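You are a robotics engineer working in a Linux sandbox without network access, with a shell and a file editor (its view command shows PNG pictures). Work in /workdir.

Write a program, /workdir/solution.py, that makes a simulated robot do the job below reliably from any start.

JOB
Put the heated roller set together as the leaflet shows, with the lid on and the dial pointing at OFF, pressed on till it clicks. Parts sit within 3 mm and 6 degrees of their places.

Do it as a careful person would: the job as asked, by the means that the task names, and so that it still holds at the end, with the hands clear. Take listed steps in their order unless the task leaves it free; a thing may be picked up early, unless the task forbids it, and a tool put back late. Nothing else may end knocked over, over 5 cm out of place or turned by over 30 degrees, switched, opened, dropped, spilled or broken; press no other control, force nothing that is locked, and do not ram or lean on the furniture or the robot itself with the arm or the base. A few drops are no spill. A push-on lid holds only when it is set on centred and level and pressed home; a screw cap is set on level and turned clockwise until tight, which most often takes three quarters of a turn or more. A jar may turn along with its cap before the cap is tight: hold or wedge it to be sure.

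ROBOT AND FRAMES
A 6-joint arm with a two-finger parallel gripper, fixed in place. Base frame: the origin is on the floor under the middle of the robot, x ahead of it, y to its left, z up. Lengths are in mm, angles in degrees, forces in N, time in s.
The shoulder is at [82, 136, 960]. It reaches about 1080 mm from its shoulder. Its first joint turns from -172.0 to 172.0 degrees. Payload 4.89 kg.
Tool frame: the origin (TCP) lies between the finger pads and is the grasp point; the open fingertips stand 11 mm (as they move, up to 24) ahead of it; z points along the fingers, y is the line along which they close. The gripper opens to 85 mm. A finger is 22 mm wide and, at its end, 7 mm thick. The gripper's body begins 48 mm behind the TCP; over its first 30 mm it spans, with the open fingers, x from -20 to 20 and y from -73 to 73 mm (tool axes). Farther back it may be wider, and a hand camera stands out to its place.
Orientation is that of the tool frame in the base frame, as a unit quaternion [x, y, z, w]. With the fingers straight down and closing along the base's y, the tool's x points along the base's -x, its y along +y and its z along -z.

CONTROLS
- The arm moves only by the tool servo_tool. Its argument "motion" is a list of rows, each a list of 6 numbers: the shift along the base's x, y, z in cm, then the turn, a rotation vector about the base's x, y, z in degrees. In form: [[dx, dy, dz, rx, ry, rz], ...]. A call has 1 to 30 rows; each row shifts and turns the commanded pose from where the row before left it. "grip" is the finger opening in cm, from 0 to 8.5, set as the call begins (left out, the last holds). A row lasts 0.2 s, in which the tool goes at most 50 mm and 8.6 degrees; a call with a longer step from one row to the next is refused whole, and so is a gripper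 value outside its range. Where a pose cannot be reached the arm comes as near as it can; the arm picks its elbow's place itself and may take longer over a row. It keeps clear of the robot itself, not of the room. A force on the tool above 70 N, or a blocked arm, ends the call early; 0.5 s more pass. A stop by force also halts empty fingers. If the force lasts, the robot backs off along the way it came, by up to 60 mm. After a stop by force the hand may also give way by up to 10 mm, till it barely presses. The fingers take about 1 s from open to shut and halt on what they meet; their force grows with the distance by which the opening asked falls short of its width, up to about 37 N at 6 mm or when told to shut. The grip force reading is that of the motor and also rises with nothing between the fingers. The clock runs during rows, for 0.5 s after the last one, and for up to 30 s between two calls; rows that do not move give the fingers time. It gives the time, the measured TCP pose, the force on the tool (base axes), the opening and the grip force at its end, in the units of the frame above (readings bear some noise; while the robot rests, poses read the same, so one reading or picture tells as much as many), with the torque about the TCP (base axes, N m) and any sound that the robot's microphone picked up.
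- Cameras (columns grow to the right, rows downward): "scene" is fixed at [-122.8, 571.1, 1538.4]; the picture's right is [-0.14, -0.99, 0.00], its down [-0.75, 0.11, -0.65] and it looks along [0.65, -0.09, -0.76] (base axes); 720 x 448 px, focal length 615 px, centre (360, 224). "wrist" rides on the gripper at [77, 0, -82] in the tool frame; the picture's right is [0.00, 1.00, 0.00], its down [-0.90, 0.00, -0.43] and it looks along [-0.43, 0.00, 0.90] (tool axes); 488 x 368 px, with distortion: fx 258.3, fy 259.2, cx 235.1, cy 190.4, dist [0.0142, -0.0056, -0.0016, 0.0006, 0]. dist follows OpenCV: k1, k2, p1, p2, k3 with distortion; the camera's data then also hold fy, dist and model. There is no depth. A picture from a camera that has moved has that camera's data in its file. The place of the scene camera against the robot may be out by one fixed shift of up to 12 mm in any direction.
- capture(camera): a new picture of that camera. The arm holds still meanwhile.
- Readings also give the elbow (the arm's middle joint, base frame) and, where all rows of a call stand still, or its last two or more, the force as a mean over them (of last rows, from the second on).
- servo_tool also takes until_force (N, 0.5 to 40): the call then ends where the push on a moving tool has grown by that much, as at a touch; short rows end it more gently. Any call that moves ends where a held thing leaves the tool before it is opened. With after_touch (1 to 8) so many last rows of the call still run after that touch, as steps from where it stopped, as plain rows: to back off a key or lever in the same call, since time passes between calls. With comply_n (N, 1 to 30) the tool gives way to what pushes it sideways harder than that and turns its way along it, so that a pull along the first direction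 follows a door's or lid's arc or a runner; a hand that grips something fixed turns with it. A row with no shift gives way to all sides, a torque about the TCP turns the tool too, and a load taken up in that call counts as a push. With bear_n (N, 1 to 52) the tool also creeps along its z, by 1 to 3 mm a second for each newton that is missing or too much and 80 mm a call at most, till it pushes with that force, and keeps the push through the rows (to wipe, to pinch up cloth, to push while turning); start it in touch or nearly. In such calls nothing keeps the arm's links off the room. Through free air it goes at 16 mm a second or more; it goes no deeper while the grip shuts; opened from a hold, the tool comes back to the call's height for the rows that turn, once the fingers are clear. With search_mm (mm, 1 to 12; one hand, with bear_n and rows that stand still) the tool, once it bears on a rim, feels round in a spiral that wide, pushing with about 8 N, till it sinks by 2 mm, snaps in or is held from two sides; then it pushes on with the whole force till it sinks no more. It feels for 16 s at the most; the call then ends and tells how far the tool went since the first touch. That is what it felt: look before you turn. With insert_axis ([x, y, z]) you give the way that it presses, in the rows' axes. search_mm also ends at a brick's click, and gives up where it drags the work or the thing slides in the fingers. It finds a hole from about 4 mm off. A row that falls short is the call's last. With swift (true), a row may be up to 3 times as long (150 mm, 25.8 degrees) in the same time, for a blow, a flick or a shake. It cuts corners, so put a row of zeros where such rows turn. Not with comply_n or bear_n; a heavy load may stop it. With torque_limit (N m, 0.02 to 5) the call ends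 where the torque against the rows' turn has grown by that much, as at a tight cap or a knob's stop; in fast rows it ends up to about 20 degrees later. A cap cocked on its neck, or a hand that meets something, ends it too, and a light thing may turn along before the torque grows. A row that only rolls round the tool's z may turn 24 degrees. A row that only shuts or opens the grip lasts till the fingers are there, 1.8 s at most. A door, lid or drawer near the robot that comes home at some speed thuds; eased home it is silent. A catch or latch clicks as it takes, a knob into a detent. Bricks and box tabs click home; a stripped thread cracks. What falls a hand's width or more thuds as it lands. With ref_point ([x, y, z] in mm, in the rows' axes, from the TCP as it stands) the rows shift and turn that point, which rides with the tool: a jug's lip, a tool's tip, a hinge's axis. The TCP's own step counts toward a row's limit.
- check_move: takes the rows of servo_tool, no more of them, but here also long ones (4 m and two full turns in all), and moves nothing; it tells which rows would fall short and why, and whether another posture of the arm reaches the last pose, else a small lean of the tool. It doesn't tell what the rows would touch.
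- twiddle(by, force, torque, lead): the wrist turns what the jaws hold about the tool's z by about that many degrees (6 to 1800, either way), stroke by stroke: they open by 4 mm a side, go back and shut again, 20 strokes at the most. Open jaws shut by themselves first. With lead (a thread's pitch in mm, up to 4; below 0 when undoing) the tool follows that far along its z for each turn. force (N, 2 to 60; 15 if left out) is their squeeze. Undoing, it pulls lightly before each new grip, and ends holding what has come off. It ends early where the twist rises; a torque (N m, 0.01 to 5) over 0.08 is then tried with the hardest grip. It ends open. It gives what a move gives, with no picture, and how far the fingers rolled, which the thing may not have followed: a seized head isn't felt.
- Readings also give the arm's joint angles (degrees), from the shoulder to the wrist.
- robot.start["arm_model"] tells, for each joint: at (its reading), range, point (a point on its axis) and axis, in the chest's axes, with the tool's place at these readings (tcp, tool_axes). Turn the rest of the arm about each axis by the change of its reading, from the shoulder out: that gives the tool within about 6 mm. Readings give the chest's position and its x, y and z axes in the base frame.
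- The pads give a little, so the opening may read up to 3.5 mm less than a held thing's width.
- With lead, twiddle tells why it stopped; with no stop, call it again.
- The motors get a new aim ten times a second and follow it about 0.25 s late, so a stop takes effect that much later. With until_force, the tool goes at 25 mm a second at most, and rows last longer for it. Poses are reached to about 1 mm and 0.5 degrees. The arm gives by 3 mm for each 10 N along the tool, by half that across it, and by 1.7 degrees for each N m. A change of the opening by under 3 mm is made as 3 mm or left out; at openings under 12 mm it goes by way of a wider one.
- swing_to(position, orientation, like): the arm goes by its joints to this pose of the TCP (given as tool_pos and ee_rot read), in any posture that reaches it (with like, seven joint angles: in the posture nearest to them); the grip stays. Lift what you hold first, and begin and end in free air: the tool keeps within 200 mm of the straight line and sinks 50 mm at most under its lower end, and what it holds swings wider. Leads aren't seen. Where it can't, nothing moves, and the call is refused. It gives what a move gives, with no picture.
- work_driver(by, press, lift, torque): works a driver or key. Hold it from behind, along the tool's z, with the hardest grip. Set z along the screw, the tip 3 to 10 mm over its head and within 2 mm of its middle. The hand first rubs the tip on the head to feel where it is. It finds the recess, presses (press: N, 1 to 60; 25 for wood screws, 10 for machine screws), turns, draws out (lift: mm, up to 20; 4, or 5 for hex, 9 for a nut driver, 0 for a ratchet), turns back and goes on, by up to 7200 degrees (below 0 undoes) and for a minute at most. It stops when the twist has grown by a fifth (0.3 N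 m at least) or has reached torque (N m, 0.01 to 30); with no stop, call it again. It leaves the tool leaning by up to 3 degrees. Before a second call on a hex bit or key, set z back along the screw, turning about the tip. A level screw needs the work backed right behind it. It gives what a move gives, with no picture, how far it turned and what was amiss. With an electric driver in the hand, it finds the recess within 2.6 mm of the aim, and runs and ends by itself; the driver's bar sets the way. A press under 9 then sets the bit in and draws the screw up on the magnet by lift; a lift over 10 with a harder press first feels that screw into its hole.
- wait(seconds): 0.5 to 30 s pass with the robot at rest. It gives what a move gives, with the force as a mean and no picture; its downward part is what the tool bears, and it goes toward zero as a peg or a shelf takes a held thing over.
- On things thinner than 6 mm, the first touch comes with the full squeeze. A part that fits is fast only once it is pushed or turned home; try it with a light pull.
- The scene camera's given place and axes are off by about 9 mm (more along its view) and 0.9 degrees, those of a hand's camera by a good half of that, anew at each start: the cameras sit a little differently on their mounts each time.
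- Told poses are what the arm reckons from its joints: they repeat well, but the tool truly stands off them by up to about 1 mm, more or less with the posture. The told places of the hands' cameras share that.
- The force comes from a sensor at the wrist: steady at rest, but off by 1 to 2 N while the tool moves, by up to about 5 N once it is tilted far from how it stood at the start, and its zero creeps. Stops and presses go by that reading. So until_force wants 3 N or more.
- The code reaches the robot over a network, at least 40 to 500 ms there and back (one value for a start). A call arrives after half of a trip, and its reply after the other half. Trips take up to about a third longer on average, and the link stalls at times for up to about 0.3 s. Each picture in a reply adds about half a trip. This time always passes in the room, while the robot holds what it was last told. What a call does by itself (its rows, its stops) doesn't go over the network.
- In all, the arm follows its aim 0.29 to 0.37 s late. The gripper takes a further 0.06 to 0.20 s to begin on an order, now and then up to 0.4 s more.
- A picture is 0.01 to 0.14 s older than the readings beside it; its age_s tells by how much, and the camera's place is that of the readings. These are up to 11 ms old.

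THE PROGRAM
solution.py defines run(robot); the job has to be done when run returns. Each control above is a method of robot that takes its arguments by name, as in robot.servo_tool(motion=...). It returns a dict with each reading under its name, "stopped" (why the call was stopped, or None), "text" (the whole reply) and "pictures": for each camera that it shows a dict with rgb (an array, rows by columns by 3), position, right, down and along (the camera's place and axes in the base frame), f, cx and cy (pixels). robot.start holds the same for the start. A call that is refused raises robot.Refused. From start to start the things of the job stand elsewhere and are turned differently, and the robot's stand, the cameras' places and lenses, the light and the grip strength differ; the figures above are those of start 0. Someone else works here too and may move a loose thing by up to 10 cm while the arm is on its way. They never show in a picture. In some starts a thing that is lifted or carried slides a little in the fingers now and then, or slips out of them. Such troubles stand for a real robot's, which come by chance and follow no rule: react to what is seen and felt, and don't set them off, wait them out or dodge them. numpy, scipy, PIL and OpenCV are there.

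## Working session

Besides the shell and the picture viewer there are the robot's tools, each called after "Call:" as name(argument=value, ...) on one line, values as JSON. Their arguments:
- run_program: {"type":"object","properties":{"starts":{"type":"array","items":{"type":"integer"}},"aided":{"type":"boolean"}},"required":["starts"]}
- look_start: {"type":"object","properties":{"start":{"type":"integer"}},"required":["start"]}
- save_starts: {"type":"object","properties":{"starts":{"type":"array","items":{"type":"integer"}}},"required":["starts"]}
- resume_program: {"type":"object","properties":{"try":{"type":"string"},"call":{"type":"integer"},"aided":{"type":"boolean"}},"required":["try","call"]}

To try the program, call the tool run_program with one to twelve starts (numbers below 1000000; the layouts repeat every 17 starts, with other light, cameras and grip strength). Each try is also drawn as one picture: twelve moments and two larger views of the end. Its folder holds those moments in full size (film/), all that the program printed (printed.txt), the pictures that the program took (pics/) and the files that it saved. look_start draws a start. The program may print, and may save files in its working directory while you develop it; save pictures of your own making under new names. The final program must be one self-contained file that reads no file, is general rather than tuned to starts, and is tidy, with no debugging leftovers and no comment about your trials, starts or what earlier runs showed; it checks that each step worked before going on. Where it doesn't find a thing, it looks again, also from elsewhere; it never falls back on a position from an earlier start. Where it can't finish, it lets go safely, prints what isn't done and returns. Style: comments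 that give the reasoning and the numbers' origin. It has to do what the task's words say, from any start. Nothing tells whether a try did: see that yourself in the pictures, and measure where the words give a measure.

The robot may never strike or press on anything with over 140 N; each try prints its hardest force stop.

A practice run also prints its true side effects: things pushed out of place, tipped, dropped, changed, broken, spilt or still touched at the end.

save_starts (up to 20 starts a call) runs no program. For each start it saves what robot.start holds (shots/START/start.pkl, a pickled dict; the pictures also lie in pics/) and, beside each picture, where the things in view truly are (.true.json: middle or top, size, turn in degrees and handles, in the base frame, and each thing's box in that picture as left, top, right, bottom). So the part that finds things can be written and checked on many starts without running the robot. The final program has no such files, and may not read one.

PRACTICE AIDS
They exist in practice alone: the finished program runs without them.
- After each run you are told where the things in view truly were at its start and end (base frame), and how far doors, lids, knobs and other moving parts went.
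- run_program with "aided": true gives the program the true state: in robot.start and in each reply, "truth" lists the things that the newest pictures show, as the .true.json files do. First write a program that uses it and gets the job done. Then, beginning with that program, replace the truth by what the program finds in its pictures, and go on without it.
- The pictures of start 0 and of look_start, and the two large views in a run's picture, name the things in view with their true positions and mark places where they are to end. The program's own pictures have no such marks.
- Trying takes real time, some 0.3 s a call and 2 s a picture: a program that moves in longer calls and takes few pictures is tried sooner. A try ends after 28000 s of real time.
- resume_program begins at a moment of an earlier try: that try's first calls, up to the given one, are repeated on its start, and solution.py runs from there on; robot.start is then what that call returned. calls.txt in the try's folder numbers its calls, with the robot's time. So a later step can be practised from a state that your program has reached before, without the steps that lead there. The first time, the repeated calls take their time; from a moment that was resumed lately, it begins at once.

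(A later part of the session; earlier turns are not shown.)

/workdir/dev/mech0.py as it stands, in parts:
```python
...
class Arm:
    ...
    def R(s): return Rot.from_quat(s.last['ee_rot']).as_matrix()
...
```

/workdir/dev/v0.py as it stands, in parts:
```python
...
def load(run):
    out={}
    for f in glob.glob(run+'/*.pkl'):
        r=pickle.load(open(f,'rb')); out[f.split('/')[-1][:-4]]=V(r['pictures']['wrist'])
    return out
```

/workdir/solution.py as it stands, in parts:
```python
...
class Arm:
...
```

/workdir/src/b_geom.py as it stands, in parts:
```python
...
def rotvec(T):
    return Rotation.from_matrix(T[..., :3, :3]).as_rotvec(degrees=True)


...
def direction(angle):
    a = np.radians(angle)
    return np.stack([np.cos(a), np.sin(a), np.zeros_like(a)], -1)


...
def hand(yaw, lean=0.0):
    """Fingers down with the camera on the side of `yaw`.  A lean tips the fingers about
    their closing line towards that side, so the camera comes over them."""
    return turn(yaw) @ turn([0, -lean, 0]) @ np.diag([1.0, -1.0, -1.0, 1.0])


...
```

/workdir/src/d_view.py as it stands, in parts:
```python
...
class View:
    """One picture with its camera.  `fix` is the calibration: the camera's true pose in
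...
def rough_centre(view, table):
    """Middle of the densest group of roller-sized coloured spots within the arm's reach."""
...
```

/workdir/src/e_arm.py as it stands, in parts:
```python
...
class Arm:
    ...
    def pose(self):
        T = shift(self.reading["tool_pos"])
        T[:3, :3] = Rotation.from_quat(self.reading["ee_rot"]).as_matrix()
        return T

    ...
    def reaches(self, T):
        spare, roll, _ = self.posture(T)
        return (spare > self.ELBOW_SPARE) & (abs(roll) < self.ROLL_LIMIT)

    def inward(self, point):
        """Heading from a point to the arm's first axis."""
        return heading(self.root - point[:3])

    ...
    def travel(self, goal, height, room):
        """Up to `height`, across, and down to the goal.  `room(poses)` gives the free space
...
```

View /tmp/m.png

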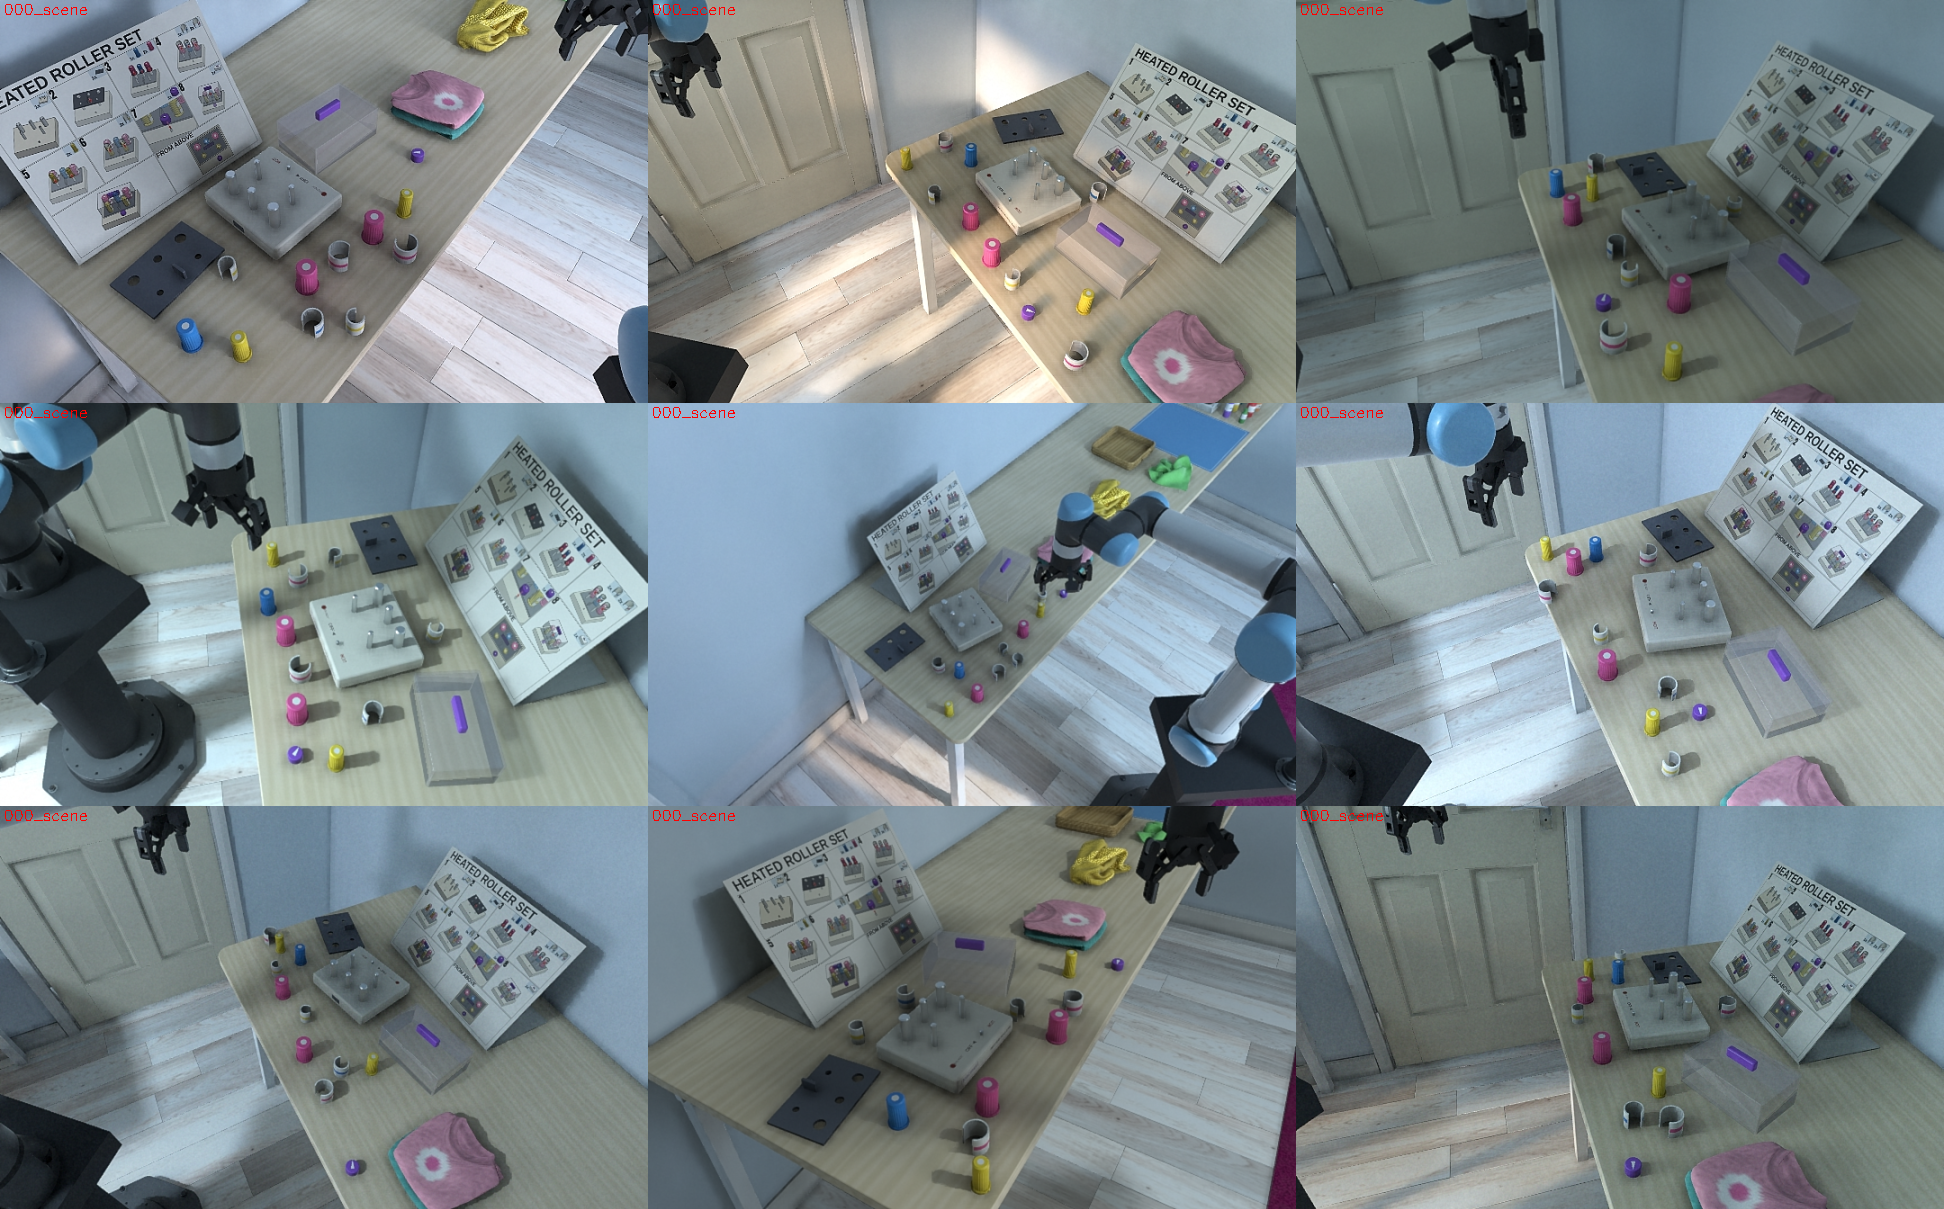

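View /tmp/m2.png

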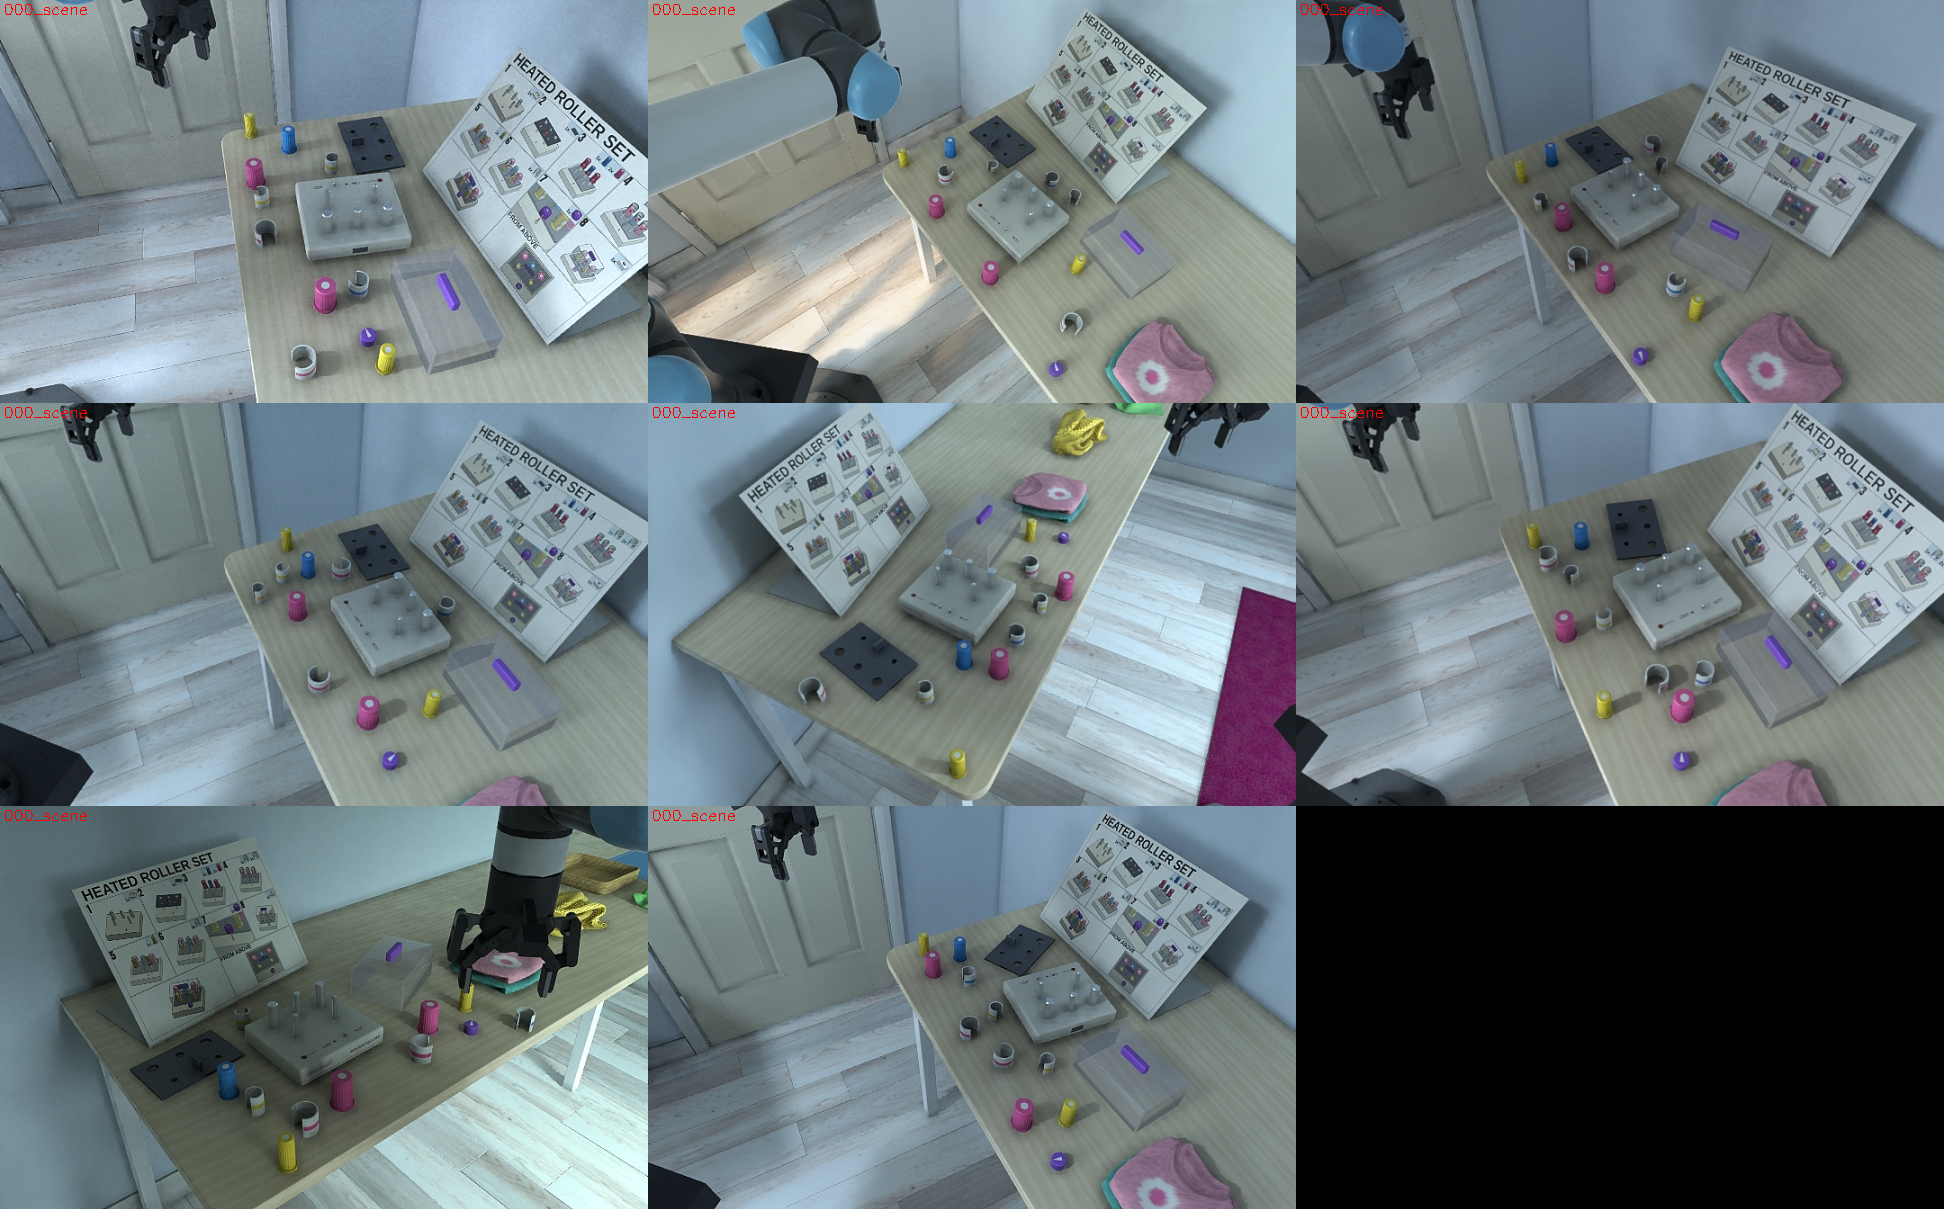

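View /tmp/m3.png

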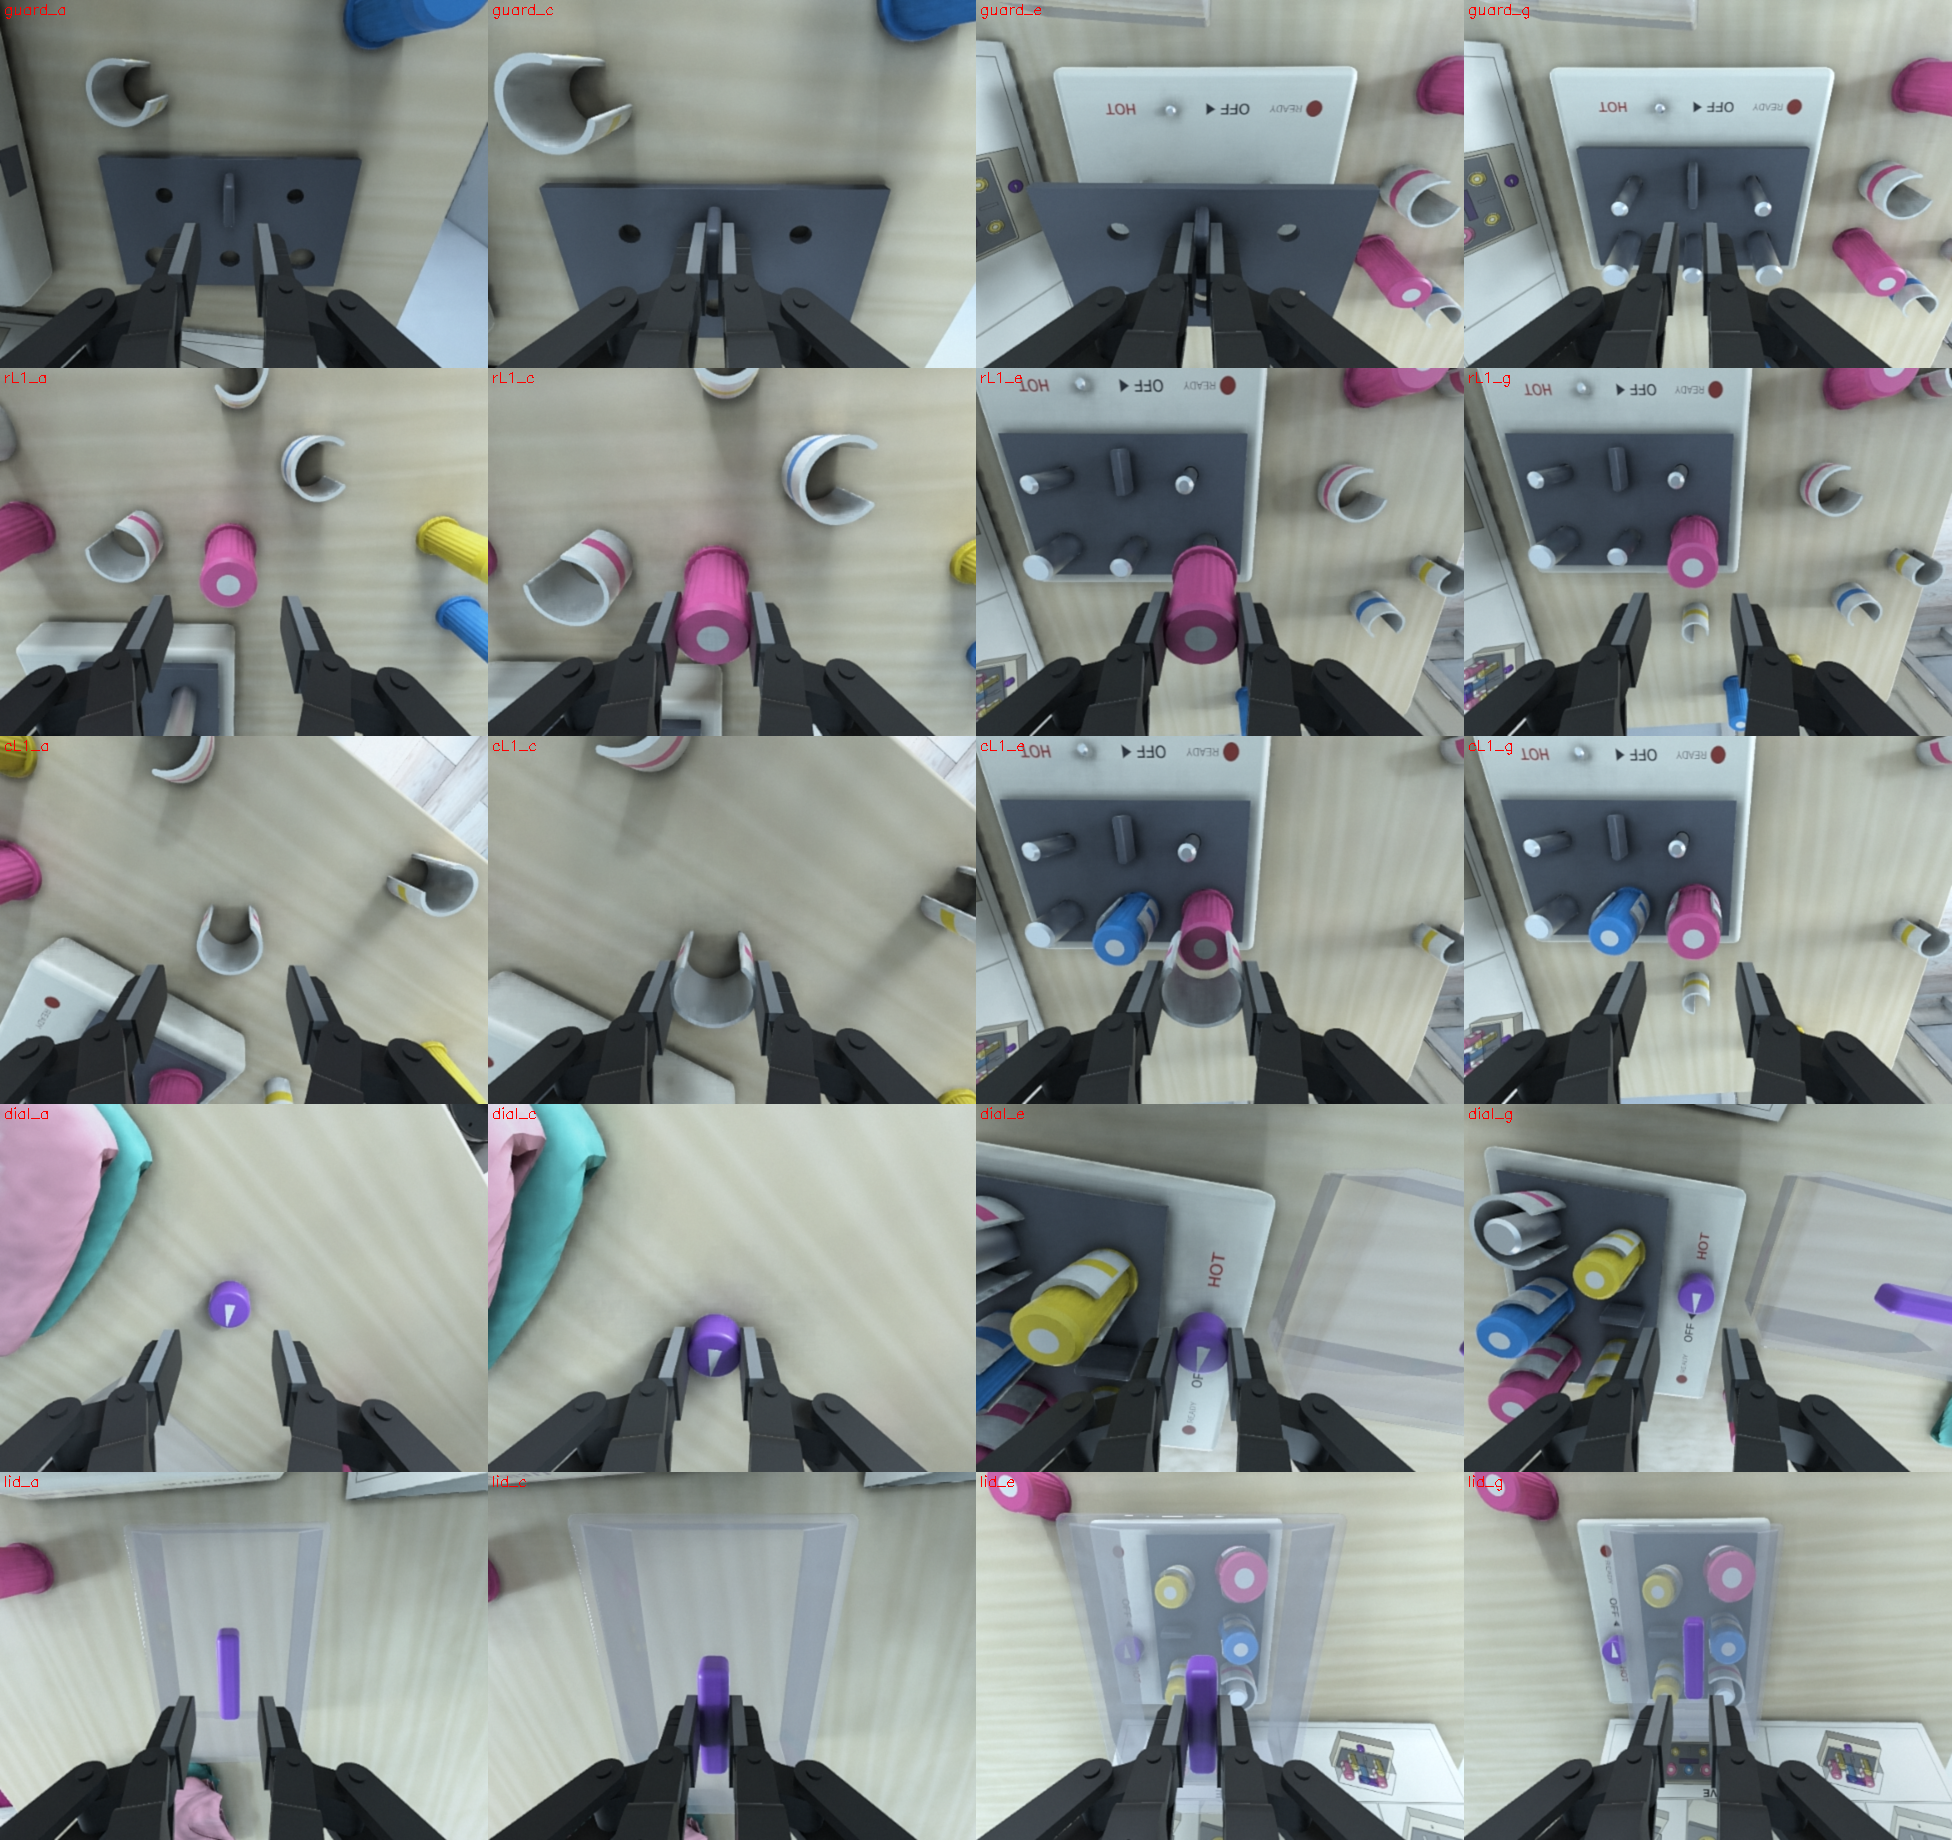

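```bash
cd /workdir; cat > /tmp/st.py <<'E'
import json,glob,numpy as np,pickle
for i in range(17):
    t=json.load(open(glob.glob(f'shots/{i}/pics/*scene.true.json')[0]))['things']
    b=[x for x in t if 'base' in x['name']][0]; c=np.array(b['centre'][:2])
    a=np.arctan2(c[1],c[0]-60); R=np.array([[np.cos(a),np.sin(a)],[-np.sin(a),np.cos(a)]])
    P=np.array([R@(np.array(x['centre'][:2])-c) for x in t if any(k in x['name'] for k in('roller','guard','dial'))])
    s=pickle.load(open(f'shots/{i}/start.pkl','rb'))
    print(i,len(P),'r %.0f az %.0f relyaw %.0f'%(np.hypot(c[0]-60,c[1]),np.degrees(a),(b['yaw']+90-np.degrees(a)+180)%360-180),P.min(0).round(),P.max(0).round(),np.linalg.norm(P,axis=1).max().round(),s['tool_pos'],s['ee_rot'],[x['name'] for x in t if not any(k in x['name'] for k in('roller','guard','dial'))][:0])
E
python /tmp/st.py; ls runs/005_start0 | head -30; cat runs/006_start0/printed.txt | tail -32 | cut -c1-260
```

```text
0 14 r 755 az 50 relyaw 80 [-256. -256.] [ 71. 291.] 305.0 [557.3, 56.3, 1026.0] [0.0, 1.0, 0.0, 0.0] []
1 14 r 835 az 50 relyaw -9 [-207. -353.] [174. 256.] 407.0 [-9.6, 478.6, 1046.1] [-0.001, 1.0, 0.001, 0.0] []
2 14 r 770 az 14 relyaw -10 [-248. -228.] [138. 309.] 309.0 [520.5, 207.7, 1031.6] [0.002, 1.0, 0.002, 0.0] []
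3 14 r 688 az -67 relyaw 28 [-223. -261.] [175. 267.] 278.0 [238.3, -420.3, 993.8] [0.0, 1.0, 0.0, 0.0] []
4 14 r 795 az 56 relyaw 62 [-229. -272.] [145. 308.] 356.0 [338.2, 410.1, 1101.1] [0.0, 1.0, 0.0, 0.0] []
5 14 r 714 az 56 relyaw -27 [-224. -259.] [157. 316.] 345.0 [166.2, 479.9, 1029.3] [0.0, 1.0, 0.0, 0.0] []
6 14 r 817 az 56 relyaw -179 [-327. -341.] [101. 304.] 473.0 [105.6, 603.4, 1088.3] [0.0, 1.0, 0.0, 0.0] []
7 14 r 752 az 58 relyaw -15 [-270. -336.] [161. 260.] 431.0 [432.0, 253.9, 1005.3] [0.0, 1.0, 0.0, 0.0] []
8 14 r 831 az 52 relyaw -12 [-216. -338.] [154. 270.] 401.0 [12.0, 590.8, 1068.0] [0.001, 1.0, 0.0, -0.001] []
9 14 r 836 az 53 relyaw -101 [-179. -290.] [123. 307.] 326.0 [300.0, 571.3, 1045.9] [-0.001, 1.0, 0.0, 0.0] []
10 14 r 713 az 48 relyaw 1 [-186. -314.] [146. 321.] 365.0 [237.9, 527.8, 1043.9] [0.002, 1.0, 0.0, 0.0] []
11 14 r 820 az 52 relyaw -6 [-222. -293.] [198. 237.] 364.0 [178.2, 563.5, 992.0] [0.0, 1.0, 0.0, 0.0] []
12 14 r 756 az 51 relyaw -6 [-190. -236.] [124. 321.] 327.0 [17.2, 551.7, 1073.5] [0.0, 1.0, 0.0, 0.0] []
13 14 r 792 az 47 relyaw -96 [-196. -295.] [128. 332.] 374.0 [539.3, 151.5, 1072.6] [0.002, 1.0, 0.001, 0.001] []
14 14 r 817 az 47 relyaw 91 [-222. -285.] [ 66. 260.] 323.0 [124.0, 537.2, 1005.5] [-0.001, 1.0, 0.0, 0.0] []
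15 14 r 747 az 50 relyaw -3 [-236. -317.] [130. 217.] 395.0 [347.9, 299.3, 993.4] [0.0, 1.0, 0.0, 0.0] []
16 14 r 897 az 53 relyaw -104 [-246. -273.] [ 58. 324.] 367.0 [106.7, 602.0, 1069.5] [0.0, 1.0, 0.0, 0.0] []
calls.txt
film
film.png
g0.6.pkl
g0.pkl
g1.2.pkl
g2.4.pkl
g2.pkl
g3.4.pkl
g3.pkl
g4.pkl
g6.pkl
pics
printed.txt
solution.py
above 271.9 [585.5, 600.6, 888.6] [ 0.3  0.6 -0.4] F [-0.3, 0.0, 0.1] T [0.01, -0.05, 0.01] w 28.5 36.9 -89.8 []
enter 274.0 [585.4, 600.8, 874.6] [ 0.2  0.8 -0.4] F [0.0, 0.3, 0.1] T [-0.05, 0.0, 0.03] w 28.5 37.3 -89.8 []
in 277.5 [585.5, 600.6, 829.8] [0.3 0.6 3.8] F [-2.2, -0.5, 7.8] T [-0.09, 0.03, 0.05] w 28.5 36.4 -89.9 []
open 279.3 [585.5, 600.7, 829.8] [0.3 0.7 3.8] F [-0.7, 1.0, 0.1] T [-0.14, -0.1, 0.04] w 34.7 0.1 -89.8 ['mean force: [-0.54, 0.79, 0.04]']
up 280.6 [585.3, 600.5, 895.5] [ 0.1  0.5 -0.5] F [-0.1, -0.1, 0.4] T [0.02, 0.01, 0.02] w 34.7 0.2 -89.8 []
[('small heated roller', [586.0, 600.0, 812.0], 11.0, 0), ('small roller clamp', [585.0, 601.0, 806.0], 39.0, 0)]
dial down 288.6 [635.2, 285.7, 767.4] [ 0.2  0.7 -0.6] F [-0.1, -0.2, -0.2] T [0.03, 0.0, 0.02] w 45.6 0.1 -75.1 []
grip 290.4 [635.2, 285.7, 767.5] [ 0.2  0.7 -0.5] F [-0.1, -0.2, 0.1] T [0.03, 0.0, 0.02] w 25.7 37.2 -75.1 ['mean force: [-0.09, -0.12, -0.07]']
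lift 292.2 [635.1, 285.9, 928.0] [0.1 0.9 0. ] F [-0.2, 0.0, -0.7] T [0.0, -0.02, 0.0] w 25.7 36.4 -75.1 []
above 300.3 [601.6, 546.1, 822.4] [-0.7  1.9 -0.6] F [-0.3, -0.2, 0.7] T [0.04, -0.05, -0.02] w 25.7 36.7 167.0 []
STOP stopped in row 6: the force on the tool changed by as much as was asked; the commanded pose now lies on the row's line, as far along as the tool got
enter 302.2 [601.5, 546.0, 816.5] [0. 0. 0.] F [-0.1, 0.3, 1.0] T [-0.01, -0.02, 0.01] w 25.7 36.4 167.0 ["stopped in row 6: the force on the tool changed by as much as was asked; the commanded pose now lies on the row's line, as far along as the tool got"]
STOP stopped in row 3: the force on the tool changed by as much as was asked; the commanded pose now lies on the row's line, as far along as the tool got
in 303.4 [601.8, 545.9, 816.5] [0. 0. 0.] F [0.2, 0.1, 1.4] T [-0.03, 0.0, 0.01] w 25.7 37.1 167.0 ["stopped in row 3: the force on the tool changed by as much as was asked; the commanded pose now lies on the row's line, as far along as the tool got"]
press 304.6 [601.7, 546.0, 816.5] [-0.1  0.1  2. ] F [-0.9, -0.7, 5.0] T [-0.01, 0.0, 0.01] w 25.7 37.0 167.0 []
press 305.6 [601.7, 546.0, 816.5] [-0.1  0.1  4. ] F [-1.8, -1.5, 8.9] T [-0.01, 0.02, 0.01] w 25.7 37.5 167.0 []
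press 306.8 [601.7, 546.0, 816.5] [-0.1  0.1  6. ] F [-2.8, -2.2, 13.0] T [-0.02, 0.03, 0.0] w 25.7 36.5 167.0 []
press 307.8 [601.7, 546.0, 816.5] [-0.1  0.1  8. ] F [-3.5, -2.5, 17.1] T [-0.1, 0.07, 0.0] w 25.7 36.9 167.1 []
press 308.9 [601.7, 546.0, 816.5] [-0.1  0.1 10. ] F [-4.6, -3.1, 20.9] T [-0.12, 0.08, -0.01] w 25.7 36.3 167.1 []
press 310.0 [602.2, 546.4, 816.0] [ 0.4  0.5 11.5] F [-3.8, -2.2, 23.1] T [-0.1, 0.09, -0.01] w 25.7 37.2 167.1 []
open 312.2 [602.2, 546.5, 816.0] [ 0.4  0.6 11.5] F [-0.2, 0.2, 0.9] T [-0.01, -0.02, 0.0] w 31.6 0.0 167.1 ['mean force: [-0.06, 0.11, 0.97]']
up 313.6 [601.6, 546.3, 874.6] [-0.2  0.4  0.1] F [0.2, -0.1, -1.2] T [0.03, 0.02, 0.0] w 31.6 0.1 167.1 []
[('purple heat dial', [602.0, 544.0, 788.0], 41.0, 0)]
lid down 322.0 [711.6, 455.0, 839.0] [-0.4  0.   0. ] F [0.2, 0.1, 0.3] T [-0.02, 0.03, 0.02] w 31.6 0.0 79.8 []
grip 323.8 [711.6, 455.0, 839.2] [-0.4  0.   0.2] F [0.1, -0.2, 0.4] T [0.12, 0.11, 0.04] w 13.9 36.9 79.7 ['mean force: [0.15, 0.24, 0.36]']
lift 325.6 [711.1, 455.1, 998.8] [-0.9  0.1 -0.2] F [0.0, 0.3, -1.5] T [-0.04, 0.02, 0.0] w 13.9 36.6 79.8 []
above 330.3 [534.3, 591.6, 944.6] [-0.1 -0.8 -0.4] F [0.3, 0.1, -1.5] T [-0.02, 0.08, 0.01] w 13.9 36.8 2.2 []
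enter 332.3 [534.6, 591.5, 931.0] [ 0.2 -0.9  0. ] F [0.7, 0.3, -1.8] T [-0.03, 0.13, 0.03] w 13.9 36.9 2.2 []
in 336.0 [534.6, 591.8, 877.1] [ 0.2 -0.6  2.1] F [0.7, 0.9, 2.2] T [-0.04, -0.05, -0.03] w 13.9 37.0 2.2 []
open 338.2 [534.5, 591.6, 877.2] [ 0.1 -0.8  2.2] F [-0.3, 0.9, 0.1] T [-0.14, -0.04, 0.0] w 18.3 0.1 2.2 ['mean force: [-0.42, 0.58, 0.16]']
up 339.5 [534.5, 591.8, 945.2] [ 0.1 -0.6  0.2] F [-0.6, 0.5, -0.5] T [-0.08, -0.07, 0.01] w 18.3 0.0 2.2 []
[('heated roller base', [547.0, 577.0, 783.0], 40.0, 0), ('grey heat guard', [534.0, 592.0, 792.0], 40.0, 0), ('medium heated roller', [518.0, 612.0, 812.0], 141.0, 0), ('medium roller clamp', [517.0, 614.0, 806.0], 36.0, 0), ('clear roller lid', [535.0, 592.0
```

```bash
cd /workdir; cat > dev/build.py <<'E'
import sys,glob
# build.py [tail files...]: concatenates src/*.py and dev tails into solution.py
parts=[open(f).read().strip('\n') for f in sorted(glob.glob('src/*.py'))+sys.argv[1:]]
open('solution.py','w').write('\n\n\n'.join(parts)+'\n')
E
cat > dev/t_survey.py <<'E'
import pickle
def run(robot):
    arm=Arm(robot)
    room=lambda P: np.full(len(P),99.)
    c=rough_centre(View(robot.start['pictures']['scene']),740)
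    log=[]
    def look(name,target,height,dyaw,leans=(0,-10,-20,-30,-40)):
        for lean in leans:
            T=hand(arm.inward(target)+dyaw,lean)
            sight=T[:3,:3]@[-np.sin(np.radians(14)),0,np.cos(np.radians(14))]
            eye=T[:3,:3]@[77,0,-82]
            T[:3,3]=target-sight*(target[2]-height-eye[2])/sight[2]-eye
            if arm.reaches(T): break
        arm.travel(T,min(height,arm.goal[2,3]) if height<1000 else height,room)
        r=robot.capture(camera='wrist')
        log.append(dict(name=name,pic=r['pictures']['wrist'],tool=arm.pose,goal=arm.goal,width=arm.width,truth=r.get('truth')))
        print(name,lean,(arm.pose[:3,3]-T[:3,3]).round(1),rotvec(arm.pose@inv(T)).round(1),arm.reading['time'])
    c[2]=760
    look('c',c,1040,0)
    b=[x for x in robot.start['truth'] if 'base' in x['name']][0]
    B=np.array([*b['centre'][:2],760.])
    out=-direction(arm.inward(B)); left=np.cross(UP,out)
    for i,(r,t,dy) in enumerate([(-150,-230,-20),(-170,0,0),(-150,230,20),(90,230,0),(90,0,0),(90,-230,0)]):
        look('h%d'%i,B+r*out+t*left,1040,dy)
    B[2]=778
    for i,(dy,h,le) in enumerate([(-75,930,(0,-10,-20,-30)),(-25,890,(-20,-30)),(25,890,(0,-10,-20,-30)),(75,930,(0,-10,-20,-30))]):
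        look('b%d'%i,B,h,dy,le)
    pickle.dump(dict(log=log,start=robot.start),open('log.pkl','wb'))
E
python dev/build.py dev/t_survey.py; python -c "import solution"
```

```text
(no output)
```

Call:
run_program(starts=[1,16], aided=true)

```text
start 1: the program ran to its end; ended at 37 s after 24 calls; force stops 0; side effects: none; picture: runs/010_start1/film.png
truly, at the start (base frame, mm): heated roller base middle [597.0, 639.0, 783.0], turned -49.0 degrees; grey heat guard middle [567.0, 892.0, 754.0], turned 26.0 degrees; large heated roller middle [549.0, 443.0, 768.0], turned 39.0 degrees; large roller clamp middle [373.0, 766.0, 758.0], turned -66.0 degrees; medium heated roller middle [448.0, 723.0, 768.0], turned -4.0 degrees; medium roller clamp middle [757.0, 669.0, 758.0], turned 42.0 degrees; large heated roller middle [487.0, 530.0, 768.0], turned -154.0 degrees; large roller clamp middle [736.0, 256.0, 758.0], turned -111.0 degrees; small heated roller middle [745.0, 367.0, 768.0], turned -45.0 degrees; small roller clamp middle [390.0, 585.0, 758.0], turned 56.0 degrees; small heated roller middle [296.0, 678.0, 768.0], turned -73.0 degrees; small roller clamp middle [601.0, 392.0, 758.0], turned -130.0 degrees; clear roller lid middle [777.0, 496.0, 785.0], turned -37.0 degrees; purple heat dial middle [641.0, 331.0, 748.0], turned 166.0 degrees
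truly, at the end (base frame, mm): heated roller base middle [597.0, 639.0, 783.0], turned -49.0 degrees; grey heat guard middle [567.0, 892.0, 754.0], turned 26.0 degrees; large heated roller middle [549.0, 443.0, 768.0], turned 39.0 degrees; large roller clamp middle [373.0, 766.0, 758.0], turned -66.0 degrees; medium heated roller middle [448.0, 723.0, 768.0], turned -4.0 degrees; medium roller clamp middle [757.0, 669.0, 758.0], turned 42.0 degrees; large heated roller middle [487.0, 530.0, 768.0], turned -154.0 degrees; large roller clamp middle [736.0, 256.0, 758.0], turned -111.0 degrees; small heated roller middle [745.0, 367.0, 768.0], turned -45.0 degrees; small roller clamp middle [390.0, 585.0, 758.0], turned 56.0 degrees; small heated roller middle [296.0, 678.0, 768.0], turned -73.0 degrees; small roller clamp middle [601.0, 392.0, 758.0], turned -130.0 degrees; clear roller lid middle [777.0, 496.0, 785.0], turned -37.0 degrees; purple heat dial middle [641.0, 331.0, 748.0], turned 166.0 degrees; leaflet middle [916.0, 736.0, 873.0], turned -39.0 degrees
c 0 [0.8 0.1 0.2] [-0.1 -0.  -0.2] 4.3
h0 0 [ 0.1 -0.1  0.1] [-0.1  0.1 -0. ] 6.9
h1 0 [-0.7 -0.   0.2] [-0.3 -0.1  0.1] 9.8
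h2 0 [-0.4  0.2 -0.3] [ 0.1 -0.1 -0.1] 12.5
h3 -10 [ 0.5  0.3 -0.7] [-0.3  0.2 -0.1] 16.7
h4 -10 [ 0.1 -0.1 -0.1] [ 0.1 -0.1 -0.2] 21.1
h5 -10 [0.1 0.  0.5] [-0.1  0.1  0. ] 23.8
b0 0 [0.3 0.3 0.5] [-0.2 -0.2  0.1] 27.2
b1 -20 [-0.   0.2  0.3] [ 0.  -0.2 -0.2] 30.4
b2 0 [-0.1 -0.5  0. ] [-0.1  0.2  0.1] 33.6
b3 0 [ 0.3 -0.1  0.1] [ 0.1 -0.1 -0.4] 36.6

start 16: the program ran to its end; ended at 37 s after 24 calls; force stops 0; side effects: none; picture: runs/010_start16/film.png
truly, at the start (base frame, mm): heated roller base middle [597.0, 718.0, 783.0], turned -141.0 degrees; grey heat guard middle [474.0, 882.0, 754.0], turned -107.0 degrees; large heated roller middle [592.0, 415.0, 768.0], turned 168.0 degrees; large roller clamp middle [526.0, 534.0, 758.0], turned -107.0 degrees; medium heated roller middle [340.0, 807.0, 768.0], turned -53.0 degrees; medium roller clamp middle [389.0, 731.0, 758.0], turned -59.0 degrees; large heated roller middle [298.0, 735.0, 768.0], turned 141.0 degrees; large roller clamp middle [435.0, 583.0, 758.0], turned 66.0 degrees; small heated roller middle [668.0, 444.0, 768.0], turned 148.0 degrees; small roller clamp middle [474.0, 645.0, 758.0], turned 64.0 degrees; small heated roller middle [251.0, 797.0, 768.0], turned -69.0 degrees; small roller clamp middle [610.0, 545.0, 758.0], turned -52.0 degrees; clear roller lid middle [761.0, 557.0, 785.0], turned -41.0 degrees; purple heat dial middle [669.0, 358.0, 748.0], turned 26.0 degrees
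truly, at the end (base frame, mm): heated roller base middle [597.0, 718.0, 783.0], turned -141.0 degrees; grey heat guard middle [474.0, 882.0, 754.0], turned -107.0 degrees; large heated roller middle [592.0, 415.0, 768.0], turned 168.0 degrees; large roller clamp middle [526.0, 534.0, 758.0], turned -107.0 degrees; medium heated roller middle [340.0, 807.0, 768.0], turned -53.0 degrees; medium roller clamp middle [389.0, 731.0, 758.0], turned -59.0 degrees; large heated roller middle [298.0, 735.0, 768.0], turned 141.0 degrees; large roller clamp middle [435.0, 583.0, 758.0], turned 66.0 degrees; small heated roller middle [668.0, 444.0, 768.0], turned 148.0 degrees; small roller clamp middle [474.0, 645.0, 758.0], turned 64.0 degrees; small roller clamp middle [610.0, 545.0, 758.0], turned -52.0 degrees; clear roller lid middle [761.0, 557.0, 785.0], turned -41.0 degrees; purple heat dial middle [669.0, 358.0, 748.0], turned 26.0 degrees; leaflet middle [708.0, 954.0, 873.0], turned -43.0 degrees
c 0 [ 0.6  0.3 -0.1] [ 0.  -0.1 -0.1] 4.3
h0 0 [ 0.1  0.6 -0.2] [ 0.  -0.1 -0.1] 6.6
h1 0 [ 0.1  0.1 -0.1] [0.1 0.1 0.1] 9.4
h2 0 [-0.9  0.3 -0.7] [-0.1 -0.2  0. ] 12.3
h3 -20 [ 0.5  0.3 -0.2] [-0.2  0.2 -0.1] 16.6
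h4 -20 [-0.6  0.1 -0.4] [-0.1 -0.   0.1] 19.4
h5 -20 [ 0.4 -0.3 -0.4] [ 0.2  0.1 -0.1] 23.9
b0 -10 [-0.  -0.3 -0.2] [ 0.1 -0.1  0.2] 27.3
b1 -20 [-0.2  0.6  0.1] [ 0.2  0.1 -0.2] 30.4
b2 -10 [-0.4  0.2 -0.4] [-0.1  0.1  0.2] 33.5
b3 -10 [-0.   0.6 -0.5] [0.1 0.  0.1] 36.5
```

```bash
cd /workdir; cat > dev/lg.py <<'E'
import sys,cv2,numpy as np,pickle
# lg.py out cols scale run [indices or names]
out,cols,sc,run=sys.argv[1],int(sys.argv[2]),float(sys.argv[3]),sys.argv[4]
log=pickle.load(open(f'{run}/log.pkl','rb'))['log']
sel=sys.argv[5:]
idx=[]
for s in sel:
    if '-' in s: a,b=s.split('-'); idx+=range(int(a),min(int(b)+1,len(log)))
    else: idx.append(int(s))
ims=[]
for i in idx or range(len(log)):
    im=log[i]['pic']['rgb'][:,:,::-1]
    im=cv2.resize(im,None,fx=sc,fy=sc,interpolation=cv2.INTER_CUBIC if sc>1 else cv2.INTER_AREA)
    cv2.putText(im,'%d %s'%(i,log[i]['name']),(3,14),0,.5,(0,0,255),1); ims.append(im)
while len(ims)%cols: ims.append(ims[0]*0)
cv2.imwrite(out,np.vstack([np.hstack(ims[i:i+cols]) for i in range(0,len(ims),cols)]))
E
python dev/lg.py /tmp/m.png 4 1 runs/010_start1; python dev/lg.py /tmp/m2.png 4 1 runs/010_start16
```

```text
(no output)
```

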